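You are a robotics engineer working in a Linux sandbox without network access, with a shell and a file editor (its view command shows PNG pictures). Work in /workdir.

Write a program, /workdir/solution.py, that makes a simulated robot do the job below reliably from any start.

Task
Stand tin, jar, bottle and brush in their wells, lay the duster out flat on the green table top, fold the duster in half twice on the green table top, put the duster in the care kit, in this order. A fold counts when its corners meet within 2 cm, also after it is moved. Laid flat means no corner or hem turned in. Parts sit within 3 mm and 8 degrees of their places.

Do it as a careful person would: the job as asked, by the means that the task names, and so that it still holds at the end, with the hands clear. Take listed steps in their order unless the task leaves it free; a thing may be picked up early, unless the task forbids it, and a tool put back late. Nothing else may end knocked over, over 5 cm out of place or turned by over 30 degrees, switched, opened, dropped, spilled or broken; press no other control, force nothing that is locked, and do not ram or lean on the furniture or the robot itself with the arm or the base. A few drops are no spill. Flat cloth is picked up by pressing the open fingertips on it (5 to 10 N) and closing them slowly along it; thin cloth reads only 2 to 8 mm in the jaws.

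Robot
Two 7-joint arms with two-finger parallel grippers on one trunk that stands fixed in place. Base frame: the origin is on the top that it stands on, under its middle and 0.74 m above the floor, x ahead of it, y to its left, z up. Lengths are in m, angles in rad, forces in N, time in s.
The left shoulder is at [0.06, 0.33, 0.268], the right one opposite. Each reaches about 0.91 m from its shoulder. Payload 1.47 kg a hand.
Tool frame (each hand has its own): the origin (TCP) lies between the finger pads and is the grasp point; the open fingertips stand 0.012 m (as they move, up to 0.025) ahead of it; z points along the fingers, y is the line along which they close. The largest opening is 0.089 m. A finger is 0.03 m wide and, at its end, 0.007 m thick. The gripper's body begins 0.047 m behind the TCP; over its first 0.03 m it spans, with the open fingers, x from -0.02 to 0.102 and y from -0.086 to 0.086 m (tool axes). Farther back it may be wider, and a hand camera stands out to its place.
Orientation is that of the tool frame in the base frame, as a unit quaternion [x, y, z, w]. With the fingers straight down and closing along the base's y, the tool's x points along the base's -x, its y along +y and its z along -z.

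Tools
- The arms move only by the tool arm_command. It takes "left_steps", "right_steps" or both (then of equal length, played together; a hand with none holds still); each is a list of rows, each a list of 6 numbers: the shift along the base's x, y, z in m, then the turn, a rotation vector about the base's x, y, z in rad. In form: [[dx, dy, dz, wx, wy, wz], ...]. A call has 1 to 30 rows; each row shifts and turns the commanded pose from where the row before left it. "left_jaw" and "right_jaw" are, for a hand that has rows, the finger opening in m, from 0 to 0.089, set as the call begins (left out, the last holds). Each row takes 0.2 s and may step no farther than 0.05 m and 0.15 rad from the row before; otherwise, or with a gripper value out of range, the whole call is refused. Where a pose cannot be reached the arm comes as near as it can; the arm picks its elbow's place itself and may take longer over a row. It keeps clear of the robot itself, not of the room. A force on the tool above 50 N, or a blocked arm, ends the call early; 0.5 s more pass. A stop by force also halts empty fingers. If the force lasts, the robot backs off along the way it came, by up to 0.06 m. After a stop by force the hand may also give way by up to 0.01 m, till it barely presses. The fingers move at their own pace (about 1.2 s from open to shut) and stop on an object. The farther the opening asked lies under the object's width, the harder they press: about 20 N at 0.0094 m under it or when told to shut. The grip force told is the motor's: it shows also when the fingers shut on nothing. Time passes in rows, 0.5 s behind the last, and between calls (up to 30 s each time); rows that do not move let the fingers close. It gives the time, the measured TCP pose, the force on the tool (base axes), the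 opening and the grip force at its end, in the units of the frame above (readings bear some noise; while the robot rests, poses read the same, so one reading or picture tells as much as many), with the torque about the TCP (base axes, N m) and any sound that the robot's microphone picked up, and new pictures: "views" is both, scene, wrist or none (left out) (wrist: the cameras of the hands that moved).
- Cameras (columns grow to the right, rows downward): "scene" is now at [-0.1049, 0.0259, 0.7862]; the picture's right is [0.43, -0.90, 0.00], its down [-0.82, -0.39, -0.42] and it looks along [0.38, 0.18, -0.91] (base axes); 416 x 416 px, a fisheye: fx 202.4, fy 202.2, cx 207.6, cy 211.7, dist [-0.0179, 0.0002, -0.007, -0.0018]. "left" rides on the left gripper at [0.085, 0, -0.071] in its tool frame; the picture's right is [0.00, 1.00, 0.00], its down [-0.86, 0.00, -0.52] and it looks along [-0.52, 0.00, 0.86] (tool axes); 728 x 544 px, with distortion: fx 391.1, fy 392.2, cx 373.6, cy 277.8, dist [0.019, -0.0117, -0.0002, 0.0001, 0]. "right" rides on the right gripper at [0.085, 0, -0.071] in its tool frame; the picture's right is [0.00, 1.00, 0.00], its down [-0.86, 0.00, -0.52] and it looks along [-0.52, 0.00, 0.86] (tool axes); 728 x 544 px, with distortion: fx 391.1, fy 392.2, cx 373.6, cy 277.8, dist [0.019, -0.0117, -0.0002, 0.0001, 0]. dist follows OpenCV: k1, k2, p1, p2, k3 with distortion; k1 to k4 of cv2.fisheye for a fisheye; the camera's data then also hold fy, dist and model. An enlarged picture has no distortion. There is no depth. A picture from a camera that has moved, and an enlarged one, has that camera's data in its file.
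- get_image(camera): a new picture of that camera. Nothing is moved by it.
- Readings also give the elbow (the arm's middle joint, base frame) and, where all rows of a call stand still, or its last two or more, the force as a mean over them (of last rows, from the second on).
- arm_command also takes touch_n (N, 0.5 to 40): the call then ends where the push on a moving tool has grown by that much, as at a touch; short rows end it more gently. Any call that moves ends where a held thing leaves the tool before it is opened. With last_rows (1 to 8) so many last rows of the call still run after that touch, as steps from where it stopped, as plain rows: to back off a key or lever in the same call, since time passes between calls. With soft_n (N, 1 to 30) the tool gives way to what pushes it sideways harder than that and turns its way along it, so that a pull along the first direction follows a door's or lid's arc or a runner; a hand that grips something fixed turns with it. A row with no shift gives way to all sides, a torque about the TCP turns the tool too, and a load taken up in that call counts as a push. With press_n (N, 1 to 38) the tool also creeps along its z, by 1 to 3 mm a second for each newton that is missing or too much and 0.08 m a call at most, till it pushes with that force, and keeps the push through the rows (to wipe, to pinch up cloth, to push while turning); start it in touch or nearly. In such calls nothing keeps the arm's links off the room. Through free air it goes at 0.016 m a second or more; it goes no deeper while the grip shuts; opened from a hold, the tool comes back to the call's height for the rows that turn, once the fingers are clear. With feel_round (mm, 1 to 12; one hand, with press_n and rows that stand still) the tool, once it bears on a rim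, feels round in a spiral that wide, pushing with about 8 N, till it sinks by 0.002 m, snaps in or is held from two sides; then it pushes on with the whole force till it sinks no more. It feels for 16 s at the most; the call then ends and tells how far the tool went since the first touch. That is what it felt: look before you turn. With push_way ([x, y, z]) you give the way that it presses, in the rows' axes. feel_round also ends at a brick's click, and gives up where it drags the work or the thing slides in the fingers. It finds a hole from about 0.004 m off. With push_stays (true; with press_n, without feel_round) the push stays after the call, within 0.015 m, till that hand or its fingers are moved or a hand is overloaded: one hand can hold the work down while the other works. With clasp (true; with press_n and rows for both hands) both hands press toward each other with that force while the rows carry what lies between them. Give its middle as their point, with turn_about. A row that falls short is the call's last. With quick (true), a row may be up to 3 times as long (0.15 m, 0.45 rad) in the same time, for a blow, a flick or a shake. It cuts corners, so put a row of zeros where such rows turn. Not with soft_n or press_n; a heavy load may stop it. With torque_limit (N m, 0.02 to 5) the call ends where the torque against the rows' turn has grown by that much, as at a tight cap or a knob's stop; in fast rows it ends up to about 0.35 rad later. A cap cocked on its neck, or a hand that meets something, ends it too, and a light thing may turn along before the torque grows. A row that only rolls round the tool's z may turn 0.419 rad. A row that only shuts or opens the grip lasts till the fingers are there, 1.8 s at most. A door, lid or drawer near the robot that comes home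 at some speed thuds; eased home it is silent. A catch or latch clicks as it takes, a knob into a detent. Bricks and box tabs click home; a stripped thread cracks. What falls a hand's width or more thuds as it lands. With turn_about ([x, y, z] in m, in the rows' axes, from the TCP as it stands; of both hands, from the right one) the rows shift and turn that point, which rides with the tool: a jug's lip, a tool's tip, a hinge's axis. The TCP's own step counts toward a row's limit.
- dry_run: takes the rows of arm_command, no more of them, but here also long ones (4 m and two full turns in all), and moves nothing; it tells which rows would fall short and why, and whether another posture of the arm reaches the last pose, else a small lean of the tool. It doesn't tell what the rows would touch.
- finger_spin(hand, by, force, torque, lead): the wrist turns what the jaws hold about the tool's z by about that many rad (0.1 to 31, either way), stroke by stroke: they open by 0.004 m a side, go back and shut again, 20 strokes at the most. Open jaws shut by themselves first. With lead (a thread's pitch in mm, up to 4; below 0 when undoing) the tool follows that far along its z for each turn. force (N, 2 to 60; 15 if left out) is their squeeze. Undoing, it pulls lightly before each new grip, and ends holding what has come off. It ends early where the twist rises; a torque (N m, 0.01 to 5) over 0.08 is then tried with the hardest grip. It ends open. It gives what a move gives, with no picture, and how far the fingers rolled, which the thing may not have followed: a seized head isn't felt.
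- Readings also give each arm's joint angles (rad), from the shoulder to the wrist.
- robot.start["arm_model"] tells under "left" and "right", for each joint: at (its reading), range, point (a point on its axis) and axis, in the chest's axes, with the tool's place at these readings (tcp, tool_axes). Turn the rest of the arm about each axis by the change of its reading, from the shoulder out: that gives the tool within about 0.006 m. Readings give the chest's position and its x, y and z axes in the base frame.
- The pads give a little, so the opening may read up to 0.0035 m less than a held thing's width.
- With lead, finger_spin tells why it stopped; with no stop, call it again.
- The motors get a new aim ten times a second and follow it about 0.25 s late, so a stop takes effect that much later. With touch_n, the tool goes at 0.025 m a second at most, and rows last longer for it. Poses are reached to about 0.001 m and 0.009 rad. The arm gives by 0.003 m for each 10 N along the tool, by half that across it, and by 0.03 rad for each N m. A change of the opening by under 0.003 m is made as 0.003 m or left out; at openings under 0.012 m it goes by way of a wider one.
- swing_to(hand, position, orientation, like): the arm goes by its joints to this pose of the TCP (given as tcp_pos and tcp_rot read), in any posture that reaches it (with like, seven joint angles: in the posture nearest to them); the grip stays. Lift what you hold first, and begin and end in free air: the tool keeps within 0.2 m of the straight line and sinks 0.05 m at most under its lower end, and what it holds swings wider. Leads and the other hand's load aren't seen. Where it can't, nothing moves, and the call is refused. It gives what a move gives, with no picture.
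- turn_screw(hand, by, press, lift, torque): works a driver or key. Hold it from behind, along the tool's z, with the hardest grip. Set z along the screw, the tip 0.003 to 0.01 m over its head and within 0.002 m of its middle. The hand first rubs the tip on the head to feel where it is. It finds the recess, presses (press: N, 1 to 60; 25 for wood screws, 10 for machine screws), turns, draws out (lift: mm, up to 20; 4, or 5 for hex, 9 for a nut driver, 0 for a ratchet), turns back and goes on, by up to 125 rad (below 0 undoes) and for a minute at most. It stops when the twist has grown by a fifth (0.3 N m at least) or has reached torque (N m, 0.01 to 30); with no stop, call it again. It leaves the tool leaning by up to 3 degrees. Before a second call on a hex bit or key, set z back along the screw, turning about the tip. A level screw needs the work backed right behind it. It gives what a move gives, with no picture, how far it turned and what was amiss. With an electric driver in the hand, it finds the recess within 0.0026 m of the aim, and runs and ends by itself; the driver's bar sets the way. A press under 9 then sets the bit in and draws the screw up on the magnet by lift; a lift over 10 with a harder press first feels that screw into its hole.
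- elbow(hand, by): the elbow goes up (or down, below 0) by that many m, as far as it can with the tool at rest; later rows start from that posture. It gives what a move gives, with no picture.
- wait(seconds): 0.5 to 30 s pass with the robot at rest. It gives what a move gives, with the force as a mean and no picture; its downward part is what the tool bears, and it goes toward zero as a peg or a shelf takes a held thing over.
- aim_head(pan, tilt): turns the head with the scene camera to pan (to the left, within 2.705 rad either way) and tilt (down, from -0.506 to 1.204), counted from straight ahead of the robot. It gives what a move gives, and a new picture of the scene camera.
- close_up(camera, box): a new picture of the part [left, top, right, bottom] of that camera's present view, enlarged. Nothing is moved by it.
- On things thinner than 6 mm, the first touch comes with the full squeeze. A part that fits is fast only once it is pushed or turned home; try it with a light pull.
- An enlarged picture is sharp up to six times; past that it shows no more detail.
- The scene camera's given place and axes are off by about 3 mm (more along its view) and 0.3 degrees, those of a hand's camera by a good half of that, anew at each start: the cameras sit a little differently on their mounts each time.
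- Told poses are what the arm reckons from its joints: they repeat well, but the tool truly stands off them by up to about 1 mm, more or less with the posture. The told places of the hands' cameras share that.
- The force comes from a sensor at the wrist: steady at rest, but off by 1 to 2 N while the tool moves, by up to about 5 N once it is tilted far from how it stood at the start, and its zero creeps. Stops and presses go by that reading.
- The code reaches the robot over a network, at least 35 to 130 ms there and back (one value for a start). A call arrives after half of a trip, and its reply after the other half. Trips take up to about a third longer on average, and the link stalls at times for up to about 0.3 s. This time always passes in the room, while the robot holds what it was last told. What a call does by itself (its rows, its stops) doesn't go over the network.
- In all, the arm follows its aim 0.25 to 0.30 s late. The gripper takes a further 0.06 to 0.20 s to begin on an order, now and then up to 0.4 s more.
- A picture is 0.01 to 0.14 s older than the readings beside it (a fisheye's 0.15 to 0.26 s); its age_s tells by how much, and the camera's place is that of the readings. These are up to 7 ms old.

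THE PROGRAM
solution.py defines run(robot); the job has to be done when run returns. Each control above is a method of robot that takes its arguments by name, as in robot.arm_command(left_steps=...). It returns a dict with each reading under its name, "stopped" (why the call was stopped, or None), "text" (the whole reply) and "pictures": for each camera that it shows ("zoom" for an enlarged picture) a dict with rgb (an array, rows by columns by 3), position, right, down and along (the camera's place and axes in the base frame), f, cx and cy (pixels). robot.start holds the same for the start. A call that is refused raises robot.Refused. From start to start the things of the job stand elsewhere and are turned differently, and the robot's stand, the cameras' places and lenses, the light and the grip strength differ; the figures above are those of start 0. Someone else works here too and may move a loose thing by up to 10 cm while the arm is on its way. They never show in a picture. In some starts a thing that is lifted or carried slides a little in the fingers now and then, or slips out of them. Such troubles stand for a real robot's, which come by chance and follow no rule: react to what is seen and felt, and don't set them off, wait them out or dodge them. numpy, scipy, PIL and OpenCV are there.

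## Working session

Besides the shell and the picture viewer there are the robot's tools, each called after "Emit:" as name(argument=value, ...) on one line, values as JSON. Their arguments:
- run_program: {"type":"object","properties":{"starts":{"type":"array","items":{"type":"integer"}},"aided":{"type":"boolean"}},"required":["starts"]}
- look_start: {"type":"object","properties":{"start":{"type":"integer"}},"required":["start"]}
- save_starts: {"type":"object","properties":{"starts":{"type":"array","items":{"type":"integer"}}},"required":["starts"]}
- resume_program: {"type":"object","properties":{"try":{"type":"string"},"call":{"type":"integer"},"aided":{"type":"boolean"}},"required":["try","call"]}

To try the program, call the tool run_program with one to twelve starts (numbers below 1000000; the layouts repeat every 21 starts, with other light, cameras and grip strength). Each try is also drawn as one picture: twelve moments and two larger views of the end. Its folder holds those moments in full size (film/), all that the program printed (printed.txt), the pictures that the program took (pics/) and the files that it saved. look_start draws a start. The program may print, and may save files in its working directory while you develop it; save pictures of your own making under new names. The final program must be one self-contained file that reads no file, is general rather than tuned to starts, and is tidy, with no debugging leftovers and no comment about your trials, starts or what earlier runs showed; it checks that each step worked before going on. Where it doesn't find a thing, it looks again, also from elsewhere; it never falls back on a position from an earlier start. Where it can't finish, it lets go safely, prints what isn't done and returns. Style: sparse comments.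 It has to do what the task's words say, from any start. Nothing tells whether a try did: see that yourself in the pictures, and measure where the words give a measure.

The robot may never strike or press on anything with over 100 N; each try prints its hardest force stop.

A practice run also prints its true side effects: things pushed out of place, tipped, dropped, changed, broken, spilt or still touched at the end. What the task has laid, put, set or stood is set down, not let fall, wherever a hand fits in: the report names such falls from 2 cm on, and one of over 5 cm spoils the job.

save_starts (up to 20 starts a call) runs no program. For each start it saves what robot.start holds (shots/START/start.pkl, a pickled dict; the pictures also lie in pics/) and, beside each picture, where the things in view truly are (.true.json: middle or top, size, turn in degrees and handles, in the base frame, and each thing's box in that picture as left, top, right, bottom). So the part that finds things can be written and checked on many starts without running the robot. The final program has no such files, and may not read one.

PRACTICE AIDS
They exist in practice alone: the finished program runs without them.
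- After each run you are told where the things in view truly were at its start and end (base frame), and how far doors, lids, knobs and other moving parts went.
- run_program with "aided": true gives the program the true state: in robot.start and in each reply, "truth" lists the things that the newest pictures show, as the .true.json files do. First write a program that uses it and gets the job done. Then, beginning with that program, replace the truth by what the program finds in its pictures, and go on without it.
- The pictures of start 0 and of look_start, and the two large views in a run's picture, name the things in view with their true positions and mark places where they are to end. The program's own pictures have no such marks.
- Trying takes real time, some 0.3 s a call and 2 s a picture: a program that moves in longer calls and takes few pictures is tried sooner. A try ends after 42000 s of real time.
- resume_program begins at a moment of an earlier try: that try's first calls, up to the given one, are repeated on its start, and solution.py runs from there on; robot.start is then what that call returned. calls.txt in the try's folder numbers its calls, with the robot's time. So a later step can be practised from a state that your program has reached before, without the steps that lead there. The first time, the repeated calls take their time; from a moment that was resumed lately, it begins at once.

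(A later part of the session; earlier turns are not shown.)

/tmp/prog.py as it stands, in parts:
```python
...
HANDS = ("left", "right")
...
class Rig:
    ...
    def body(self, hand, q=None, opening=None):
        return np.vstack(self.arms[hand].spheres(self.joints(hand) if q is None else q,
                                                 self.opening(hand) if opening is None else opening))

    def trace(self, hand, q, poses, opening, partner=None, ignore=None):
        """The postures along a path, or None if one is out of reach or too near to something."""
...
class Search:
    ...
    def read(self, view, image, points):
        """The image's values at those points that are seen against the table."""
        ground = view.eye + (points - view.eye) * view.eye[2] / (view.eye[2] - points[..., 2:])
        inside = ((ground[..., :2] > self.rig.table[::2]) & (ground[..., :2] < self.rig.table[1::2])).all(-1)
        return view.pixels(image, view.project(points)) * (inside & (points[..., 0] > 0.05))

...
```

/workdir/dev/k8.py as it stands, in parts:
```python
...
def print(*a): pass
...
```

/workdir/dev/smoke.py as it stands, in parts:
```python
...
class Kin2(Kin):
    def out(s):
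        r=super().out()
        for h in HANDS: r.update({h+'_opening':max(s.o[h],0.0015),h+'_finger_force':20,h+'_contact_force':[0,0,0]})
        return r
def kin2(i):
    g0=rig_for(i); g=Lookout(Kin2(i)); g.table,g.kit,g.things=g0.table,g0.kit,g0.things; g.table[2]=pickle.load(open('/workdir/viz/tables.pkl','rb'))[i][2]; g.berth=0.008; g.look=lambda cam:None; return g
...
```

```bash
cd /workdir && sed -n 205,250p runs/144_start219/trace.txt | cut -c1-260; echo; sed -n 1928,1952p runs/144_start217/trace.txt | cut -c1-300; echo; sed -n 2185,2215p runs/144_start217/trace.txt | cut -c1-300
```

```text
      qr [1.393, -0.588, -0.34, 2.269, -0.241, 1.347, 0.539]
[106 t=None 196s] get_image {'camera': 'right'}
[107 t=163.1 198s] arm_command {} R n=8 p=[0.3003, -0.3608, 0.2997] F=[0.5, -0.2, -0.2] o=0.0249/0.1
      qr [0.883, -1.005, -0.623, 2.402, -0.449, 1.716, 0.684]
[108 t=None 198s] get_image {'camera': 'right'}
[109 t=164.9 200s] arm_command {} R n=4 p=[0.3298, -0.3849, 0.3302] F=[0.8, -0.6, -0.3] o=0.0249/0.0
      qr [0.827, -1.323, -0.52, 2.552, -0.702, 1.534, 0.513]
[110 t=166.0 200s] arm_command {} L n=2 p=[0.3596, 0.2003, 0.3798] F=[0.4, -0.2, -0.2] o=0.0887/0.2
      ql [-0.578, -0.794, 0.614, 2.124, 0.431, 1.595, -0.058]
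[111 t=None 201s] get_image {'camera': 'left'}
[112 t=167.3 202s] arm_command {} L n=2 p=[0.3598, 0.2393, 0.3294] F=[0.0, 0.0, -0.4] o=0.0887/0.2
      ql [-0.497, -1.063, 0.539, 2.51, 0.531, 1.283, -0.199]
[113 t=170.0 204s] arm_command {} R n=10 p=[0.4505, -0.1991, 0.3005] F=[0.1, -0.1, 0.3] o=0.0249/0.2
      qr [1.676, -1.021, -1.016, 2.208, -0.731, 1.339, -0.286]
[114 t=None 205s] get_image {'camera': 'right'}
[115 t=174.8 208s] arm_command {} R n=19 p=[0.3988, -0.2501, 0.3005] F=[0.4, -0.4, 0.0] o=0.0249/0.0
      qr [1.016, -0.52, -0.464, 2.272, -0.522, 1.435, 1.909]
[116 t=None 209s] get_image {'camera': 'right'}
## err search [ 260. -295.   17.] [0.34 0.94 0.01]
[117 t=187.2 236s] arm_command {'right_jaw': 0.052} R n=21 p=[0.2734, -0.2546, 0.1085] F=[0.4, -0.5, 0.1] o=0.0516/0.0
      qr [1.684, -0.822, -1.094, 2.717, -0.824, 1.468, 0.024]
[118 t=None 237s] get_image {'camera': 'right'}
## err confirm [ 0.6 -0.4  0.6] [1995.6832]
[119 t=188.8 238s] arm_command {} R n=1 p=[0.2768, -0.2539, 0.082] F=[0.1, -0.7, 0.5] o=0.0516/0.1
      qr [1.728, -0.754, -1.201, 2.735, -0.873, 1.363, 0.033]
[120 t=191.6 240s] arm_command {'touch_n': 4} R n=10 p=[0.2765, -0.2538, 0.0314] F=[0.3, -0.4, -0.1] o=0.0516/0.1
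      qr [1.894, -0.654, -1.461, 2.758, -0.986, 1.176, 0.086]
[121 t=193.1 241s] arm_command {'right_jaw': 0.024} R n=1 p=[0.2768, -0.2536, 0.0323] F=[0.1, -0.2, -0.4] o=0.0328/22.4
      qr [1.892, -0.656, -1.457, 2.758, -0.984, 1.178, 0.084]
[122 t=197.9 245s] arm_command {} R n=21 p=[0.3096, -0.0018, 0.0909] F=[0.4, -0.3, -0.7] o=0.0328/22.8
      qr [1.997, -1.573, -2.114, 2.62, -2.033, 0.145, -0.021]
[123 t=201.6 249s] arm_command {'touch_n': 3} R n=19 p=[0.3078, -0.0, 0.0625] F=[-0.2, -0.7, -0.8] o=0.0328/22.8
      > the right forearm leant on something, up to 57 N | stopped in row 15 (right hand): the arm was blocked (forearm on something outside); the commanded pose is now the measured one
      qr [2.007, -1.648, -2.197, 2.567, -2.117, 0.136, -0.068]
## an arm was blocked
[124 t=203.3 251s] arm_command {} R n=17 p=[0.3116, -0.0235, 0.1716] F=[0.7, -0.7, 0.0] o=0.0235/0.0
      > the right forearm leant on something, up to 12 N | stopped in row 4 (right hand): the held thing left the tool; the commanded pose is now the measured one
      qr [1.799, -1.48, -1.721, 2.826, -1.96, 0.408, 0.293]
[125 t=206.3 253s] swing_to {} R n=0 p=[0.3303, -0.1991, 0.4196] F=[0.4, -0.5, 0.1] o=0.0235/0.0
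      qr [0.459, -0.583, 0.007, 2.026, -0.019, 1.651, 0.461]
[126 t=207.2 253s] arm_command {} R n=1 p=[0.3303, -0.2007, 0.4208] F=[0.5, -0.2, 0.0] o=0.0235/0.1
      qr [0.461, -0.578, 0.0, 2.018, -0.016, 1.66, 0.457]
[127 t=None 254s] get_image {'camera': 'right'}
[128 t=210.0 257s] arm_command {} R n=4 p=[0.37, -0.2007, 0.3603] F=[0.4, -0.5, 0.1] o=0.0235/0.1
      qr [0.407, -0.895, 0.103, 2.555, -0.199, 0.998, 0.56]
[129 t=None 258s] get_image {'camera': 'right'}

      ql [-1.082, -0.724, 1.656, 2.616, 0.85, 0.85, 1.78]
      qr [-1.18, -0.778, 1.995, 2.157, 0.976, 0.885, 2.351]
[817 t=1774.0 3736s] arm_command {'press_n': 8.0, 'push_way': [0, 0, -1]} L n=5 p=[0.355, 0.2138, 0.0263] F=[-1.2, 1.3, 9.0] o=0.0469/1.3 R n=5 p=[0.3694, 0.0307, 0.0247] F=[1.1, 0.5, 7.0] o=0.0449/1.0
      ql [-1.114, -0.719, 1.693, 2.613, 0.867, 0.833, 1.77]
      qr [-1.196, -0.792, 2.012, 2.152, 0.995, 0.874, 2.34]
[818 t=1775.7 3739s] arm_command {'press_n': 8.0, 'push_way': [0, 0, -1]} L n=5 p=[0.3548, 0.2138, 0.0264] F=[0.0, 1.0, 6.2] o=0.0462/1.0 R n=5 p=[0.3693, 0.0307, 0.0247] F=[1.3, 0.8, 6.8] o=0.0449/0.9
      ql [-1.112, -0.719, 1.693, 2.615, 0.867, 0.831, 1.772]
      qr [-1.194, -0.792, 2.012, 2.152, 0.997, 0.873, 2.339]
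[819 t=1778.9 3747s] arm_command {'left_jaw': 0.005, 'right_jaw': 0.005, 'press_n': 8.0, 'push_way': [0, 0, -1]} L n=5 p=[0.356, 0.213, 0.028] F=[-1.3, 1.1, 9.2] o=0.0095/15.7 R n=5 p=[0.3694, 0.031, 0.0259] F=[-0.3, 0.4, 9.2] o=0.0051/0.0
      ql [-1.11, -0.721, 1.688, 2.611, 0.864, 0.836, 1.777]
      qr [-1.19, -0.794, 2.007, 2.15, 0.991, 0.878, 2.342]
[820 t=1780.7 3752s] arm_command {'left_jaw': 0.0, 'right_jaw': 0.0, 'press_n': 8.0, 'push_way': [0, 0, -1]} L n=4 p=[0.3561, 0.2131, 0.0278] F=[1.1, 0.9, 7.6] o=0.0082/24.0 R n=4 p=[0.3694, 0.0309, 0.0257] F=[0.3, 1.0, 7.1] o=0.002/27.9
      ql [-1.105, -0.721, 1.686, 2.616, 0.871, 0.827, 1.775]
      qr [-1.189, -0.792, 2.007, 2.154, 0.997, 0.873, 2.339]
## pinched n= 820 [0.0082, 0.002]
[821 t=1781.4 3754s] arm_command {} L n=4 p=[0.3561, 0.2131, 0.028] F=[0.1, 0.4, 0.8] o=0.0082/23.5
      > stopped in row 1 (left hand): the arm was blocked (arm near the other arm); the commanded pose is now the measured one
      ql [-1.105, -0.719, 1.684, 2.616, 0.871, 0.827, 1.775]
## an arm was blocked
[822 t=1782.2 3757s] arm_command {} L n=1 p=[0.3561, 0.2131, 0.028] F=[0.0, 0.5, 0.5] o=0.0082/23.0
      ql [-1.103, -0.721, 1.684, 2.616, 0.871, 0.827, 1.775]
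[823 t=1783.1 3760s] arm_command {} R n=1 p=[0.3694, 0.0309, 0.026] F=[0.8, 0.4, -0.3] o=0.002/28.1
      qr [-1.187, -0.792, 2.005, 2.154, 0.997, 0.874, 2.339]
[824 t=1784.5 3764s] arm_command {'left_jaw': 0.04, 'right_jaw': 0.04} L n=1 p=[0.3561, 0.2131, 0.028] F=[0.0, 0.6, -0.1] o=0.0401/0.1 R n=1 p=[0.3693, 0.0308, 0.0258] F=[0.6, 0.3, -1.1] o=0.0401/0.1
      ql [-1.105, -0.721, 1.684, 2.616, 0.871, 0.827, 1.775]

      ql [-1.815, -0.744, 2.021, 2.203, 0.967, 0.833, -1.197]
      qr [-1.056, -0.883, 1.922, 2.166, 1.119, 0.969, 0.948]
[918 t=1980.9 4095s] arm_command {'press_n': 5, 'push_way': [0, 0, -1]} L n=1 p=[0.5177, 0.2205, 0.0237] F=[-1.2, 0.5, 4.6] o=0.05/0.8 R n=1 p=[0.3466, 0.0408, 0.0241] F=[-0.6, 1.0, 6.2] o=0.0483/1.0
      ql [-1.829, -0.759, 2.033, 2.171, 0.965, 0.845, -1.183]
      qr [-1.068, -0.897, 1.918, 2.161, 1.107, 0.967, 0.942]
[919 t=1983.6 4097s] arm_command {} L n=10 p=[0.4111, 0.221, 0.0809] F=[0.0, 0.6, -0.2] o=0.0496/0.0 R n=10 p=[0.4105, 0.0388, 0.0801] F=[0.5, 0.3, -0.8] o=0.0513/0.1
      ql [-1.182, -0.754, 1.489, 2.525, 0.979, 0.972, -0.408]
      qr [-1.271, -0.761, 1.941, 2.009, 0.86, 1.011, 0.237]
[920 t=1986.0 4099s] arm_command {'touch_n': 6} L n=5 p=[0.411, 0.2203, 0.0375] F=[-0.2, 0.5, 0.1] o=0.0496/0.0 R n=5 p=[0.4121, 0.0412, 0.0385] F=[0.6, -0.2, -0.3] o=0.0513/0.1
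      ql [-1.316, -0.733, 1.695, 2.531, 1.082, 0.859, -0.463]
      qr [-1.333, -0.831, 2.035, 2.002, 0.942, 0.951, 0.201]
[921 t=1988.2 4102s] arm_command {'press_n': 5, 'push_way': [0, 0, -1]} L n=5 p=[0.411, 0.2208, 0.0282] F=[0.1, 0.5, -0.1] o=0.0496/0.0 R n=5 p=[0.412, 0.0412, 0.0272] F=[0.3, 0.0, -0.3] o=0.0479/0.1
      ql [-1.349, -0.735, 1.738, 2.529, 1.11, 0.838, -0.48]
      qr [-1.34, -0.85, 2.056, 2.005, 0.965, 0.925, 0.192]
[922 t=1989.8 4105s] arm_command {'press_n': 5, 'push_way': [0, 0, -1]} L n=5 p=[0.4118, 0.2209, 0.0239] F=[-0.9, 0.2, 5.2] o=0.05/1.0 R n=5 p=[0.413, 0.0418, 0.0242] F=[0.1, 0.0, 5.2] o=0.0483/1.1
      ql [-1.367, -0.74, 1.763, 2.525, 1.122, 0.829, -0.483]
      qr [-1.347, -0.853, 2.065, 2.005, 0.977, 0.916, 0.182]
[923 t=1991.5 4109s] arm_command {'press_n': 5, 'push_way': [0, 0, -1]} L n=5 p=[0.4118, 0.2209, 0.0239] F=[-1.0, 0.4, 5.4] o=0.05/0.7 R n=5 p=[0.413, 0.0418, 0.0242] F=[0.1, -0.1, 5.2] o=0.0483/0.4
      ql [-1.367, -0.74, 1.763, 2.525, 1.122, 0.827, -0.485]
      qr [-1.347, -0.853, 2.065, 2.005, 0.977, 0.916, 0.182]
[924 t=1993.5 4115s] arm_command {'press_n': 5, 'push_way': [0, 0, -1]} L n=11 p=[0.4758, 0.2246, 0.0246] F=[0.3, 0.4, -0.3] o=0.0496/0.0 R n=11 p=[0.4794, 0.035, 0.0248] F=[0.3, 0.1, -0.5] o=0.0479/0.0
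      > the left forearm leant on something, up to 54 N | stopped in row 8 (left hand): the arm was blocked (forearm on the other arm); the commanded pose is now the measured one
      ql [-1.63, -0.803, 1.881, 2.316, 1.098, 0.89, -0.496]
      qr [-1.538, -0.939, 2.094, 1.836, 0.983, 0.969, 0.14]
## an arm was blocked
[925 t=1995.2 4118s] arm_command {} L n=5 p=[0.4754, 0.2247, 0.1239] F=[0.0, 0.6, -0.3] o=0.0496/0.1
      > the left forearm leant on something, up to 6 N
      ql [-1.407, -0.714, 1.538, 2.292, 0.855, 1.068, -0.37]
[926 t=1996.9 4120s] arm_command {} R n=5 p=[0.4791, 0.0347, 0.1236] F=[0.6, 0.0, -0.6] o=0.0513/0.0
      qr [-1.443, -0.806, 1.918, 1.805, 0.831, 1.131, 0.213]
[927 t=1998.1 4121s] arm_command {} R n=2 p=[0.4789, 0.035, 0.1702] F=[0.6, 0.0, -0.8] o=0.0513/0.0
```

```bash
cd /workdir && cat src/20_arm.py src/30_rig.py
```

```text
# ---------------------------------------------------------------- arms and clearance

def beads(*bars):
    """Spheres (x, y, z, radius) along bars given as (start, end, radius, count)."""
    return np.vstack([np.c_[np.linspace(a, b, n), np.full(n, r)] for a, b, r, n in bars])


def hand_spheres(p, R, opening):
    w, tip = opening / 2, tip_length(opening)
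    bars = [((0.05, 0, -0.12), (0.075, 0, -0.1), 0.012, 2), ((0.086, 0, -0.066), (0.097, 0, -0.087), 0.021, 2),
            ((0, -0.02, -0.105), (0, 0.02, -0.105), 0.04, 2), ((-0.045, 0, -0.091), (-0.045, 0, -0.115), 0.02, 2),
            ((0, 0.046, -0.18), (0, 0.046, -0.18), 0.015, 1)]
    for s in (-1, 1):
        bars += [((-0.011, s * (w + 0.003), tip - 0.004), (0.011, s * (w + 0.003), tip - 0.004), 0.004, 4),
                 ((-0.008, s * (w + 0.006), tip - 0.02), (0.008, s * (w + 0.006), tip - 0.02), 0.008, 2),
                 ((0, s * (w + 0.012), tip - 0.04), (0, s * (w + 0.024), tip - 0.064), 0.015, 3),
                 ((0, s * (w / 2 + 0.044), -0.068), (0, s * 0.045, -0.09), 0.018, 2)]
    s = beads(*bars)
    s[:, :3] = s[:, :3] @ R.T + p
    return s


TRUNK = beads(((0, 0, 0.03), (0, 0, 0.09), 0.05, 3), ((0.04, 0, 0.12), (0.04, 0, 0.12), 0.035, 1),
              ((-0.005, 0, 0.13), (-0.11, 0, 0.76), 0.028, 18))
NOBODY, ARM_BEADS = np.zeros((0, 4)), 30
LENS = np.array([0.085, 0.0, -0.071])


def gap(a, b):
    return float((cdist(a[:, :3], b[:, :3]) - a[:, 3:] - b[:, 3]).min()) if len(a) and len(b) else 1.0


class Arm:
    def __init__(self, model, chest):
        self.q0, self.limits = np.array(model["at"]), np.array(model["range"])
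        self.points, self.axes = np.array(model["point"]) + chest, unit(model["axis"])
        self.tcp = np.array(model["tcp"]) + chest
        self.tool = Rotation.from_matrix(np.array(model["tool_axes"]).T).as_matrix()
        self.shoulder = self.points[1]
        self.side = np.sign(self.shoulder[1])

    def fk(self, q):
        R, t, P, A = np.eye(3), np.zeros(3), np.empty((7, 3)), np.empty((7, 3))
        for i in range(7):
            P[i], A[i] = R @ self.points[i] + t, R @ self.axes[i]
            R = R @ turned(self.axes[i] * (q[i] - self.q0[i]))
            t = P[i] - R @ self.points[i]
        return R @ self.tcp + t, R @ self.tool, P, A

    def bearing(self, p):
        return angle_of(np.asarray(p)[:2] - self.shoulder[:2])

    def reach(self, p):
        return norm(np.asarray(p)[:2] - self.shoulder[:2])

    def converge(self, q, p, R, swivel=None, rounds=6):
        """Least joint motion from q to the pose; with swivel, the elbow leans that far toward the trunk."""
        for _ in range(rounds):
            p0, R0, P, A = self.fk(q)
            J = np.vstack([np.cross(A, p0 - P).T, 0.3 * A.T])
            e = np.r_[p - p0, 0.3 * cv2.Rodrigues(R @ R0.T)[0].ravel()]
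            if swivel is not None:
                ahead = unit(P[5] - P[1])
                normal = turned(self.side * swivel * ahead) @ unit(np.cross(UP, ahead))
                J = np.vstack([J, 0.3 * (np.cross(A, P[3] - P) @ normal) * (np.arange(7) < 3)])
                e = np.r_[e, -0.2 * normal @ (P[3] - P[1])]
            if norm(e) < 3e-4:
                return q
            dq = J.T @ np.linalg.solve(J @ J.T + 1e-5 * np.eye(len(e)), e)
            q = q + dq * min(1.0, 0.4 / np.abs(dq).max())
        return None

    def posture(self, p, R, swivel):
        """Elbow-up joint angles for a pose, or None."""
        wrist = p - 0.247 * R[:, 2]
        far = np.clip(self.reach(wrist) / 0.65, 0, 1)
        q = np.array([-self.side * self.bearing(wrist), 1.6 * far ** 2 - 0.7, 0.0, 2.9 - 1.7 * far, 0.0, 1.0, 0.0])
        q[6] = rotvec_of(self.fk(q)[1].T @ R)[2] * np.sign(self.axes[6] @ self.tool[:, 2])
        q = self.converge(q, p, R, swivel, 30)
        if q is None:
            return None
        q = np.r_[wrap(q[:3]), q[3], wrap(q[4]), q[5], wrap(q[6])]
        flipped = np.r_[wrap(q[0] + np.pi), -q[1], wrap(q[2] + np.pi), q[3:]]
        return min((q, flipped), key=lambda v: abs(v[0]) + abs(v[2]))

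    def swivel(self, q):
        P = self.fk(q)[2]
        ahead = unit(P[5] - P[1])
        aside = unit(np.cross(UP, ahead))
        return self.side * np.arctan2((P[1] - P[3]) @ aside, (P[3] - P[1]) @ np.cross(ahead, aside))

    def tucked(self, q):
        """The left elbow can swing out to the wall or in to the trunk: a posture nearer the middle, or None."""
        swivel = self.swivel(q) if self.side > 0 else 0.0
        if abs(q[1]) < 0.4 and swivel > (0.15 if q[3] < 2.85 else 0.35):
            return self.converge(q, *self.fk(q)[:2], swivel + 0.2 + 0.7 * (0.4 - abs(q[1])), 20)
        if swivel > 0.7 and gap(self.spheres(q, 0.0)[0][5:], TRUNK) < 0.052:
            return self.converge(q, *self.fk(q)[:2], swivel - 0.18, 20)

    def advance(self, q, p, R):
        tucked = self.tucked(q)
        return self.converge(q if tucked is None else tucked, p, R)

    def slack(self, q):
        return float(min((q - self.limits[:, 0]).min(), (self.limits[:, 1] - q).min(), q[3] - 0.5, 3.13 - q[3]))

    def spheres(self, q, opening):
        """Spheres of the upper arm, of the forearm and of the hand."""
        p, R, P, A = self.fk(q)
        S, E, W = P[1], P[3], P[5]
        up, fore = unit(P[2] - S), A[4] * np.sign(A[4] @ (W - E))
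        s, e, w, bend = -0.095 * self.side * A[1], 0.095 * self.side * A[3], 0.046 * self.side * A[5], W - 0.26 * fore
        upper = beads((at(S, 0.04), S, 0.048, 6), (S + s, S + s + 0.11 * up, 0.046, 3),
                      (S + 0.13 * up, E, 0.048, 4), (E + e / 2, E + e, 0.046, 2))
        lower = beads((bend + e, bend, 0.045, 3), (W - 0.2 * fore, W, 0.044, 5), (W - 0.08 * fore + 0.6 * w, W + w, 0.04, 2),
                      (W - w / 2, W - w / 2, 0.04, 1), (P[6] - 0.09 * R[:, 2], P[6] + 0.02 * R[:, 2], 0.041, 4))
        return upper, lower, hand_spheres(p, R, opening)


def line(start, *stops, step=0.04, turn=0.13, long_way=False, least=1):
    """Poses along straight legs, without the start; long_way turns the other way about the vertical."""
    poses, (p0, R0) = [], start
    for p, R in stops:
        yaw = wrap(angle_of(R[:, 1]) - angle_of(R0[:, 1]))
        if long_way and abs(yaw) > 0.5:
            yaw -= 2 * np.pi * np.sign(yaw)
        rest = rotvec_of(turned(-yaw * UP) @ R @ R0.T)
        n = int(max(least, np.ceil(norm(p - p0) / step), np.ceil((np.hypot(yaw, norm(rest)) + abs(rest[2])) / turn)))
        poses += [(p0 + (p - p0) * t, turned(yaw * t * UP) @ turned(rest * t) @ R0) for t in np.arange(1, n + 1) / n]
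        p0, R0 = p, R
    return poses


def together(start, *stops, least=1, **pace):
    """Paths of equal length for the hands of these {hand: pose} stops."""
    paths = {hand: [] for hand in start}
    for a, b in zip((start,) + stops, stops):
        count = max(len(line(a[hand], b[hand], least=least, **pace)) for hand in start)
        for hand in start:
            paths[hand] += line(a[hand], b[hand], least=count, **pace)
    return paths


KIT_HALF, KIT_TOP = np.array([0.1525, 0.102]), 0.03
TRAY, TRAY_HALF, TRAY_FLOOR = np.array([0.0505, 0.0]), np.array([0.095, 0.095]), 0.005
INSERT, INSERT_HALF, INSERT_TOP = np.array([-0.0985, 0.0]), np.array([0.047, 0.095]), 0.024
WELL_FLOOR, WELL_PLAY = 0.012, 0.00075
ELBOW_ROOM = {"left": 0.262, "right": 0.21}


class Rig:
    """The robot, with what is known of the room and moves that keep clear of it."""

    def __init__(self, robot):
        self.robot, self.state = robot, dict(robot.start)
        chest = np.array(self.state["chest position"])
        self.arms = {h: Arm(self.state["arm_model"][h], chest) for h in HANDS}
        self.aims = {hand: self.pose(hand) for hand in HANDS}
        self.table, self.edges = None, []
        self.kit, self.berth, self.leeway = None, 0.0, 0.0
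        self.things = {}

    def call(self, name, **arguments):
        try:
            reply = getattr(self.robot, name)(**arguments)
        except self.robot.Refused as refusal:
            raise Refusal(refusal) from refusal
        self.state.update(reply)
        if "clock" in reply:
            for hand in HANDS:
                self.follow(hand, reply.get("stopped") or "press_n" in arguments)
        if "passed its limit" in reply["text"]:
            hand = "left" if "(left hand)" in reply["text"] else "right"
            self.things[f"bump {len(self.things)}"] = hand_spheres(*self.pose(hand), self.opening(hand))
            raise Retry(f"the {hand} hand met something")
        if "was blocked" in reply["text"] or "leant on" in reply["text"] and "press_n" in arguments:
            raise Retry("an arm was blocked")
        return reply

    def follow(self, hand, lost):
        """Rows add to the commanded pose, and the readings scatter round it: keep a mean."""
        (p, R), (now, S) = self.aims[hand], self.pose(hand)
        turn = rotvec_of(S @ R.T)
        share = 1.0 if lost or norm(now - p) > 0.0025 or norm(turn) > 0.02 else 0.25
        self.aims[hand] = p + share * (now - p), turned(share * turn) @ R

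    def pose(self, hand):
        return np.array(self.state[hand + "_tcp_pos"]), Rotation.from_quat(self.state[hand + "_tcp_rot"]).as_matrix()

    def joints(self, hand):
        return np.array(self.state[hand + "_joint angles"])

    def opening(self, hand):
        return self.state[hand + "_opening"]

    def force(self, hand):
        return np.array(self.state[hand + "_contact_force"])

    @property
    def edge(self):
        """Where the table top ends, ahead."""
        return np.median(self.edges[-3:]) if self.edges else self.table[1] + 0.004

    def ground(self, s):
        """Height of what lies under each sphere."""
        if self.kit is None:
            return np.zeros(len(s))
        where, r = local(s, self.kit), s[:, 3:]
        height = np.where((np.abs(where) < KIT_HALF + r + self.berth).all(1), KIT_TOP, 0.0)
        height[(np.abs(where - TRAY) < TRAY_HALF - r).all(1)] = TRAY_FLOOR
        height[(np.abs(where - INSERT) < INSERT_HALF - r).all(1)] = INSERT_TOP
        return np.where(s[:, 0] - s[:, 3] > self.edge, -0.1, height)

    def room(self, hand, q, opening, partner=None, ignore=None):
        """Spare clearance of a posture, below zero where it is too near to anything."""
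        arm = self.arms[hand]
        upper, lower, tool = arm.spheres(q, opening)
        if partner is None:
            partner = self.body(other(hand))
        moving = np.vstack([upper[5:], lower, tool])
        things = np.vstack([NOBODY] + [s for name, s in self.things.items() if name != ignore])
        wide = min(self.table[3] - 0.005 - (moving[:, 1] + moving[:, 3]).max(),
                   gap(moving, TRUNK) - 0.015, gap(upper[5:], TRUNK) - 0.032, gap(moving, partner) - 0.01,
                   gap(lower, partner[:ARM_BEADS]) - 0.018, gap(upper[11:], partner) - 0.044, gap(moving, partner[11:15]) - 0.044,
                   gap(tool, partner[:ARM_BEADS]) - 0.03, gap(moving[:-len(tool)], partner[ARM_BEADS:]) - 0.03,
                   gap(np.vstack([lower[3:], tool]), upper[:9]) - 0.01)
        return min(wide + self.leeway, (arm.slack(q) - 0.04) / 10, (moving[:, 0] - moving[:, 3]).min() + ELBOW_ROOM[hand],
                   (tool[:, :2] - tool[:, 3:] - [-0.06, min(self.table[2], -0.4) - 0.11]).min(),
                   self.table[1] + 0.19 - (tool[:, 0] + tool[:, 3]).max(), gap(tool, things) - 0.004, gap(lower, things) - 0.02,
                   (tool[:, 2] - tool[:, 3] * 0.9 - self.ground(tool)).min() + 0.002,
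                   (lower[:, 2] - lower[:, 3] - self.ground(lower)).min() - 0.006)

    def body(self, hand, q=None, opening=None):
        return np.vstack(self.arms[hand].spheres(self.joints(hand) if q is None else q,
                                                 self.opening(hand) if opening is None else opening))

    def trace(self, hand, q, poses, opening, partner=None, ignore=None):
        """The postures along a path, or None if one is out of reach or too near to something."""
        partner = self.body(other(hand)) if partner is None else partner
        floor, postures = min(0.0, self.room(hand, q, opening, partner, ignore) - 0.001), []
        for p, R in poses:
            q = self.arms[hand].advance(q, p, R)
            if q is None or self.room(hand, q, opening, partner, ignore) < floor:
                return None
            postures.append(q)
        return postures

    def trace_both(self, paths, start=None, opening=None, strict=False, give=0.0):
        """The postures at the end of paths played together, or None."""
        def room():
            return min(self.room(hand, q[hand], jaws[hand], self.body(other(hand), q[other(hand)], jaws[other(hand)])) for hand in paths)

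        jaws = {hand: opening if opening and hand in paths else self.opening(hand) for hand in HANDS}
        q = {hand: self.joints(hand) for hand in HANDS} | (start or {})
        floor = 0.0 if strict else min(-give, room() - 0.001)
        for poses in zip(*paths.values()):
            for hand, pose in zip(paths, poses):
                q[hand] = self.arms[hand].advance(q[hand], *pose)
                if q[hand] is None:
                    return None
            if room() < floor:
                return None
        return q

    def postures(self, hand, p, R, opening, partner=None, ignore=None):
        for swivel in (0.8, 1.0, 0.55, 0.3, 0.0, -0.3) if hand == "left" else (0.0, -0.35, 0.35, -0.7, 0.7):
            q = self.arms[hand].posture(p, R, swivel)
            if q is None:
                return
            if self.room(hand, q, opening, partner, ignore) >= 0:
                yield q

    def set_elbow(self, hand, q):
        now, wanted = (self.arms[hand].fk(v)[2][3, 2] for v in (self.joints(hand), q))
        self.call("elbow", hand=hand, by=float(wanted - now))

    def rows_ahead(self, path):
        """Tuck the left elbow in if need be; gives how many poses of its path it can follow before it needs that again."""
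        arm, q = self.arms["left"], self.joints("left")
        tucked = arm.tucked(q)
        if tucked is not None and self.room("left", tucked, self.opening("left")) > -0.01:
            self.set_elbow("left", tucked)
            q = self.joints("left")
        limit, slack = max(self.table[3], self.leftmost(q) + 0.002), min(-0.01, arm.slack(q) - 0.02)
        for count, pose in enumerate(path, 1):
            q = arm.converge(q, *pose)
            if q is None or self.leftmost(q) > limit or arm.slack(q) < slack:
                if count == 1:
                    raise Retry("the left arm could meet the wall")
                return count - 1
            if arm.tucked(q) is not None:
                return count
        return len(path)

    def leftmost(self, q):
        spheres = self.body("left", q)[5:ARM_BEADS]
        return (spheres[:, 1] + spheres[:, 3]).max()

    def glide(self, paths, jaws=None, **options):
        """Follow poses with one hand or both; the paths are of equal length."""
        stops = [dict(zip(paths, poses)) for poses in zip(*paths.values())]
        paths = together({hand: self.aims[hand] for hand in paths}, *stops, step=0.049, turn=0.148)
        while True:
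            count = self.rows_ahead(paths["left"][:30]) if "left" in paths else 30
            arguments = {hand + "_jaw": float(w) for hand, w in (jaws or {}).items()}
            for hand, path in paths.items():
                chain = [self.aims[hand]] + path[:count]
                rows = np.array([np.r_[b[0] - a[0], rotvec_of(b[1] @ a[1].T)] for a, b in zip(chain, chain[1:])])
                rows[0] /= max(1.0, norm(rows[0, :3]) / 0.0495, norm(rows[0, 3:]) / 0.149)
                arguments[hand + "_steps"], self.aims[hand] = rows.tolist(), chain[-1]
            reply = self.call("arm_command", **arguments, **options)
            paths, jaws = {hand: path[count:] for hand, path in paths.items()}, None
            if reply["stopped"] or not all(paths.values()):
                return reply

    def move(self, hand, p, R=None, step=0.04, jaw=None, **options):
        start = self.aims[hand]
        path = line(start, (np.asarray(p, float), start[1] if R is None else R), step=step)
        return self.glide({hand: path}, None if jaw is None else {hand: jaw}, **options)

    def shift(self, hand, by, **options):
        return self.move(hand, self.aims[hand][0] + by, **options)

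    def set_jaws(self, jaws, rows=1, **options):
        arguments = {hand + "_steps": [STILL] * rows for hand in jaws}
        return self.call("arm_command", **arguments, **{hand + "_jaw": float(w) for hand, w in jaws.items()}, **options)

    def arrived(self, hand, p, R, within=0.006):
        now = self.pose(hand)
        return norm(now[0] - p) < within and norm(rotvec_of(now[1] @ R.T)) < 0.06

    def eased(self, leeway, function, *arguments):
        """Call a function with this much less clearance asked for."""
        self.leeway += leeway
        try:
            return function(*arguments)
        finally:
            self.leeway -= leeway

    def travel(self, hand, p, R, jaw=None, suits=lambda q: True):
        """Take an empty hand to a pose, in a posture that suits what is to follow. False if there is no way."""
        def go(*goal):
            return self.go_straight(hand, *goal) or self.go_by_joints(hand, *goal)

        def squeeze(*goal):
            return self.eased(0.01, go, *goal)

        arm, goal = self.arms[hand], (np.asarray(p, float), R, jaw, suits)
        if go(*goal):
            return True
        if not any(suits(q) for q in self.postures(hand, *goal[:2], jaw or self.opening(hand))):
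            return False
        hubs = [(at(arm.shoulder[:2] + 0.36 * heading(way), 0.25), down(way)) for way in (arm.bearing(p), -0.2 * arm.side)]
        return (self.get_clear(hand) and go(*goal) or any(go(*hub) and go(*goal) for hub in hubs)
                or squeeze(*goal) or any(squeeze(*hub) and squeeze(*goal) for hub in hubs))

    def get_clear(self, hand):
        """Ease a cramped arm away from what it is near, by small moves. False if none was needed or found."""
        def room(q):
            return -1.0 if q is None else self.room(hand, q, self.opening(hand)) + 0.002 * min(arm.slack(q), 0.4)

        arm, moved = self.arms[hand], False
        for _ in range(6):
            (p, R), q = self.aims[hand], self.joints(hand)
            steps = [(p + 0.02 * unit(way), R) for way in itertools.product((-1, 0, 1), (-1, 0, 1), (0, 1)) if any(way)]
            step = max(steps + [(p, turned(yaw * UP) @ R) for yaw in (-0.25, 0.25)],
                       key=lambda pose: room(arm.converge(q, *pose)) + 0.05 * pose[0][2])
            raised = arm.converge(q, p, R, arm.swivel(q) - np.clip(arm.swivel(q), -0.2, 0.2), 20) if abs(arm.swivel(q)) > 0.35 else q
            gains = [room(v) - room(q) for v in (arm.converge(q, *step), raised)]
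            if room(q) > 0.02 or max(gains) < 0.001:
                break
            moved = True
            if gains[0] > gains[1]:
                self.move(hand, *step)
            else:
                self.set_elbow(hand, raised)
        return moved

    def go_straight(self, hand, p, R, jaw=None, suits=lambda q: True):
        start, opening = self.pose(hand), max(self.opening(hand), jaw or 0.0)
        near = norm(start[0][:2] - p[:2]) < 0.03 and norm(rotvec_of(R @ start[1].T)) < 0.4
        for level, long_way in itertools.product((0.0,) * near + (0.14, 0.22), (False, True)):
            top = max(level, min(start[0][2], p[2]))
            stops = [(at(start[0], top), start[1])] * bool(start[0][2] < top - 0.005)
            stops += [(at(p, top), R)] * bool(p[2] < top - 0.005)
            path = line(start, *stops, (p, R), long_way=long_way)
            postures = self.trace(hand, self.joints(hand), path, opening)
            if postures and self.room(hand, postures[-1], jaw or opening) >= 0 and suits(postures[-1]):
                self.glide({hand: path}, None if jaw is None else {hand: jaw})
                return self.arrived(hand, p, R) and self.eased(0.004, suits, self.joints(hand))
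        return False

    def go_by_joints(self, hand, p, R, jaw=None, suits=lambda q: True):
        opening = jaw or self.opening(hand)
        for level in (0.17, 0.24, 0.32):
            top = (at(p, max(p[2], level)), R)
            descent = line(top, (p, R))
            for q in self.postures(hand, *top, opening):
                postures = self.trace(hand, q, descent, opening)
                if postures and suits(postures[-1]) and self.swing(hand, q, *top, level):
                    if self.trace(hand, self.joints(hand), descent, opening):
                        self.move(hand, p, R, jaw=jaw)
                        return self.arrived(hand, p, R) and self.eased(0.004, suits, self.joints(hand))
        return False

    def swing(self, hand, goal, p, R, level):
        start, opening, partner = self.pose(hand), self.opening(hand), self.body(other(hand))
        rise = line(start, (at(start[0], max(start[0][2], level)), start[1]))
        postures = self.trace(hand, self.joints(hand), rise, opening)
        if not postures:
            return False
        q, arm = postures[-1], self.arms[hand]
        floor = min(0.0, self.room(hand, q, opening) - 0.002)
        for t in np.linspace(0, 1, 14):
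            between = q + t * (goal - q)
            if self.room(hand, between, opening, partner) < floor or arm.fk(between)[0][2] < 0.13:
                return False
        if start[0][2] < level - 0.005:
            self.glide({hand: rise})
        try:
            self.call("swing_to", hand=hand, position=p.tolist(), like=goal.tolist(),
                      orientation=Rotation.from_matrix(R).as_quat().tolist())
        except Refusal:
            return False
        return self.arrived(hand, p, R)
```

```bash
cd /workdir && for d in runs/13[5-9]_* runs/14[0-4]_*; do grep -n -i "leant\|was blocked" $d/trace.txt 2>/dev/null | sed "s|^|${d:5} |" | cut -c1-250; done
```

```text
144_start213 1451:      > the left forearm leant on something, up to 16 N
144_start213 1454:## an arm was blocked
144_start213 1456:      > the left forearm leant on something, up to 13 N
144_start217 1944:      > stopped in row 1 (left hand): the arm was blocked (arm near the other arm); the commanded pose is now the measured one
144_start217 1946:## an arm was blocked
144_start217 2206:      > the left forearm leant on something, up to 54 N | stopped in row 8 (left hand): the arm was blocked (forearm on the other arm); the commanded pose is now the measured one
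144_start217 2209:## an arm was blocked
144_start217 2211:      > the left forearm leant on something, up to 6 N
144_start219 237:      > the right forearm leant on something, up to 57 N | stopped in row 15 (right hand): the arm was blocked (forearm on something outside); the commanded pose is now the measured one
144_start219 239:## an arm was blocked
144_start219 241:      > the right forearm leant on something, up to 12 N | stopped in row 4 (right hand): the held thing left the tool; the commanded pose is now the measured one
144_start223 972:      > the left forearm leant on something, up to 49 N
144_start223 975:## an arm was blocked
144_start223 977:      > the left forearm leant on something, up to 48 N
144_start223 1499:      > the left forearm leant on something, up to 8 N
144_start223 1502:## an arm was blocked
144_start223 1504:      > the left forearm leant on something, up to 8 N
```

```bash
cd /workdir && sed -n 1444,1460p runs/144_start213/trace.txt | cut -c1-260; echo; sed -n 962,982p runs/144_start223/trace.txt | cut -c1-260; echo; sed -n 1492,1507p runs/144_start223/trace.txt | cut -c1-260
cat > dev/ct.py <<'EOF'
exec(open('/workdir/dev/smoke.py').read().split("if __name__")[0])
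import re
def states(d):
    q={}; o={'left':0.089,'right':0.089}; cur=None; out=[]
    for l in open(d+'/trace.txt'):
        if l.startswith('['):
            if cur and len(q)==2: out.append(dict(cur,q=dict(q),o=dict(o)))
            cur=dict(n=int(l[1:].split()[0]),line=l,msg='')
            for h,c in (('left','L'),('right','R')):
                m=re.search(' '+c+r' n=.*?o=([\d.]+)/',l)
                if m: o[h]=float(m[1])
            if 'get_image' in l or 'close_up' in l: cur=None
        elif l.startswith('      ql'): q['left']=np.array(eval(l[9:]))
        elif l.startswith('      qr'): q['right']=np.array(eval(l[9:]))
        elif l.startswith('      >') and cur: cur['msg']=l.strip()
    return out
def names():
    return ['post']*6+['sh']*3+['up']*4+['elb']*2+['bend']*3+['fore']*5+['wside']*2+['wback']+['w7']*4
if __name__=='__main__':
  N=names()
  for d in sorted(glob.glob('/workdir/runs/'+sys.argv[1]+'*')):
    g=kin2(int(d.split('start')[-1])%21)
    for s in states(d):
        if 'leant' in s['msg'] or 'blocked' in s['msg']:
            A,B=(g.body(h,s['q'][h],s['o'][h]) for h in HANDS); D=cdist(A[:,:3],B[:,:3])-A[:,3:]-B[:,3]
            I=np.dstack(np.unravel_index(np.argsort(D.ravel())[:3],D.shape))[0]
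            nm=lambda i:(N[i] if i<30 else 'tool')+str(i if i<30 else i-30)
            print(d[-3:],s['n'],s['msg'][2:55],' | '.join(f"{nm(i)}-{nm(j)} {D[i,j]*1000:.0f}" for i,j in I),A[I[0,0]].round(3),B[I[0,1]].round(3))
EOF
python dev/ct.py 144
```

```text
[634 t=1356.6 2130s] arm_command {'press_n': 5, 'push_way': [0, 0, -1]} L n=5 p=[0.4976, 0.2249, 0.024] F=[-0.5, -0.1, 4.8] o=0.0495/1.1 R n=5 p=[0.4977, 0.0458, 0.0242] F=[-0.4, -0.7, 5.7] o=0.0485/0.4
      ql [-1.751, -0.747, 1.981, 2.246, 0.997, 0.833, -0.443]
      qr [-1.56, -1.08, 2.004, 1.707, 1.093, 1.122, 0.087]
[635 t=1358.3 2133s] arm_command {'press_n': 5, 'push_way': [0, 0, -1]} L n=5 p=[0.4976, 0.2249, 0.024] F=[-0.6, -0.2, 4.8] o=0.0495/0.6 R n=5 p=[0.498, 0.0455, 0.0243] F=[-0.1, -0.1, 4.2] o=0.0485/0.3
      ql [-1.751, -0.747, 1.979, 2.246, 0.997, 0.833, -0.443]
      qr [-1.562, -1.08, 2.005, 1.707, 1.093, 1.122, 0.086]
[636 t=1360.1 2138s] arm_command {'press_n': 5, 'push_way': [0, 0, -1]} L n=6 p=[0.5435, 0.1867, 0.024] F=[-0.4, 0.1, 1.6] o=0.0495/0.2 R n=6 p=[0.5419, 0.0033, 0.0244] F=[-0.3, 0.2, 5.0] o=0.0485/0.4
      > the left forearm leant on something, up to 16 N
      ql [-1.857, -0.843, 2.054, 2.032, 0.984, 0.925, -0.354]
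      qr [-1.677, -1.098, 2.004, 1.677, 1.101, 1.119, 0.007]
## an arm was blocked
[637 t=1362.0 2142s] arm_command {} L n=6 p=[0.542, 0.1849, 0.1222] F=[-0.4, -0.5, 0.3] o=0.0495/0.1
      > the left forearm leant on something, up to 13 N
      ql [-1.71, -0.709, 1.826, 2.004, 0.794, 1.089, -0.253]
[638 t=1363.9 2145s] arm_command {} R n=5 p=[0.5407, 0.0047, 0.122] F=[0.4, -0.5, 0.2] o=0.0485/0.1
      qr [-1.621, -0.97, 1.864, 1.646, 0.969, 1.267, 0.061]
[639 t=1368.2 2148s] arm_command {} R n=14 p=[0.3309, -0.3859, 0.3295] F=[0.3, -0.9, 0.4] o=0.0485/0.0

[399 t=794.5 1654s] arm_command {'press_n': 5, 'push_way': [0, 0, -1]} L n=5 p=[0.412, 0.22, 0.0269] F=[0.0, -0.1, 0.8] o=0.05/0.1 R n=5 p=[0.4135, 0.0395, 0.0244] F=[-1.2, -0.5, 5.9] o=0.0504/1.1
      ql [-1.36, -0.721, 1.752, 2.527, 1.1, 0.822, -0.476]
      qr [-1.358, -0.845, 2.072, 2.009, 0.965, 0.915, 0.182]
[400 t=796.1 1657s] arm_command {'press_n': 5, 'push_way': [0, 0, -1]} L n=5 p=[0.4121, 0.2197, 0.0239] F=[0.0, -0.3, 5.0] o=0.05/0.7 R n=5 p=[0.4135, 0.0395, 0.0244] F=[-1.0, -0.4, 5.6] o=0.0504/1.3
      ql [-1.368, -0.724, 1.768, 2.525, 1.11, 0.813, -0.478]
      qr [-1.356, -0.845, 2.072, 2.009, 0.965, 0.915, 0.182]
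[401 t=797.8 1659s] arm_command {'press_n': 5, 'push_way': [0, 0, -1]} L n=5 p=[0.4121, 0.2197, 0.0239] F=[0.2, -0.2, 5.4] o=0.05/0.6 R n=5 p=[0.4135, 0.0394, 0.0245] F=[-0.5, -0.5, 4.0] o=0.0504/0.6
      ql [-1.368, -0.724, 1.768, 2.525, 1.11, 0.813, -0.478]
      qr [-1.356, -0.845, 2.072, 2.009, 0.965, 0.915, 0.182]
[402 t=800.6 1665s] arm_command {'press_n': 5, 'push_way': [0, 0, -1]} L n=11 p=[0.5349, 0.2196, 0.0246] F=[0.0, -0.3, 1.3] o=0.05/0.1 R n=11 p=[0.5338, 0.0277, 0.024] F=[-1.9, -0.2, 10.3] o=0.0516/2.6
      > the left forearm leant on something, up to 49 N
      ql [-1.827, -0.873, 1.974, 2.103, 1.075, 0.942, -0.476]
      qr [-1.7, -1.016, 2.124, 1.663, 0.963, 1.019, 0.126]
## an arm was blocked
[403 t=802.3 1668s] arm_command {} L n=5 p=[0.5312, 0.2199, 0.1169] F=[0.1, -0.1, 0.6] o=0.05/0.1
      > the left forearm leant on something, up to 48 N
      ql [-1.677, -0.763, 1.735, 2.08, 0.869, 1.103, -0.375]
[404 t=804.1 1671s] arm_command {} R n=5 p=[0.5303, 0.0404, 0.1237] F=[0.2, 0.0, -0.1] o=0.05/0.1
      qr [-1.628, -0.887, 1.99, 1.618, 0.846, 1.175, 0.18]
[405 t=805.0 1671s] arm_command {} R n=1 p=[0.5441, 0.0262, 0.1232] F=[0.0, 0.1, 0.0] o=0.05/0.0
      qr [-1.669, -0.89, 1.995, 1.606, 0.85, 1.178, 0.147]

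[599 t=1198.3 2293s] arm_command {'press_n': 5, 'push_way': [0, 0, -1]} L n=5 p=[0.486, 0.2172, 0.0246] F=[0.2, 0.3, 0.6] o=0.05/0.0 R n=5 p=[0.4947, 0.0369, 0.0247] F=[-1.2, -0.5, 5.3] o=0.0504/1.5
      ql [-1.71, -0.712, 1.979, 2.283, 0.974, 0.805, -0.377]
      qr [-1.552, -1.059, 2.007, 1.745, 1.084, 1.105, 0.038]
[600 t=1199.9 2296s] arm_command {'press_n': 5, 'push_way': [0, 0, -1]} L n=5 p=[0.4865, 0.2175, 0.0238] F=[-0.8, 0.3, 4.8] o=0.05/0.6 R n=5 p=[0.4947, 0.0369, 0.0247] F=[-1.1, -0.6, 5.2] o=0.0504/0.9
      ql [-1.714, -0.712, 1.981, 2.281, 0.977, 0.805, -0.379]
      qr [-1.552, -1.059, 2.007, 1.745, 1.084, 1.105, 0.038]
[601 t=1201.7 2300s] arm_command {'press_n': 5, 'push_way': [0, 0, -1]} L n=6 p=[0.5446, 0.18, 0.0239] F=[-0.4, 0.3, 3.3] o=0.05/1.0 R n=6 p=[0.5428, 0.0008, 0.0245] F=[-1.0, 1.0, 6.2] o=0.0504/0.8
      > the left forearm leant on something, up to 8 N
      ql [-1.861, -0.831, 2.073, 2.025, 0.963, 0.906, -0.325]
      qr [-1.689, -1.089, 2.012, 1.676, 1.093, 1.121, -0.009]
## an arm was blocked
[602 t=1203.6 2304s] arm_command {} L n=6 p=[0.5429, 0.1795, 0.1218] F=[0.0, 0.2, 0.8] o=0.05/0.1
      > the left forearm leant on something, up to 8 N
      ql [-1.712, -0.695, 1.847, 2.0, 0.777, 1.072, -0.227]
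[603 t=1205.2 2306s] arm_command {} R n=5 p=[0.5421, -0.0004, 0.1201] F=[-0.1, -0.2, 0.0] o=0.05/0.0
      qr [-1.637, -0.963, 1.874, 1.646, 0.962, 1.269, 0.045]
213 636 the left forearm leant on something, up to 16 N bend17-bend17 23 | bend17-bend16 24 | bend17-fore18 25 [0.279 0.089 0.429 0.045] [0.226 0.003 0.379 0.045]
213 637 the left forearm leant on something, up to 13 N bend17-bend16 57 | tool28-tool4 63 | tool29-tool4 64 [0.247 0.109 0.491 0.045] [ 0.244 -0.018  0.418  0.045]
217 821 stopped in row 1 (left hand): the arm was blocked (ar wback25-wback25 17 | bend17-bend17 29 | fore21-wback25 31 [0.301 0.135 0.269 0.04 ] [0.289 0.038 0.272 0.04 ]
217 924 the left forearm leant on something, up to 54 N | sto bend17-fore18 17 | bend17-bend17 20 | fore18-fore19 28 [0.232 0.093 0.436 0.045] [0.231 0.005 0.378 0.044]
217 925 the left forearm leant on something, up to 6 N bend17-bend17 55 | bend17-bend16 60 | fore18-fore18 70 [0.192 0.115 0.496 0.045] [ 0.181 -0.001  0.411  0.045]
219 123 the right forearm leant on something, up to 57 N | st tool20-tool2 245 | tool24-tool2 248 | tool21-tool2 248 [0.352 0.192 0.318 0.004] [ 0.305 -0.028  0.168  0.021]
219 124 the right forearm leant on something, up to 12 N | st tool28-tool2 197 | tool27-tool2 198 | tool26-tool2 200 [0.342 0.171 0.378 0.015] [ 0.307 -0.037  0.279  0.021]
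223 402 the left forearm leant on something, up to 49 N bend17-fore18 16 | bend17-bend17 21 | fore18-fore19 28 [0.277 0.093 0.423 0.045] [0.276 0.004 0.366 0.044]
223 403 the left forearm leant on something, up to 48 N bend17-bend17 50 | bend17-bend16 53 | fore18-fore18 64 [0.245 0.108 0.481 0.045] [ 0.224 -0.001  0.396  0.045]
223 601 the left forearm leant on something, up to 8 N bend17-bend17 23 | bend17-bend16 26 | bend17-fore18 27 [0.279 0.089 0.431 0.045] [0.229 0.001 0.382 0.045]
223 602 the left forearm leant on something, up to 8 N tool28-tool4 59 | tool29-tool4 60 | bend17-bend16 60 [0.543 0.13  0.163 0.015] [0.542 0.02  0.13  0.04 ]
```

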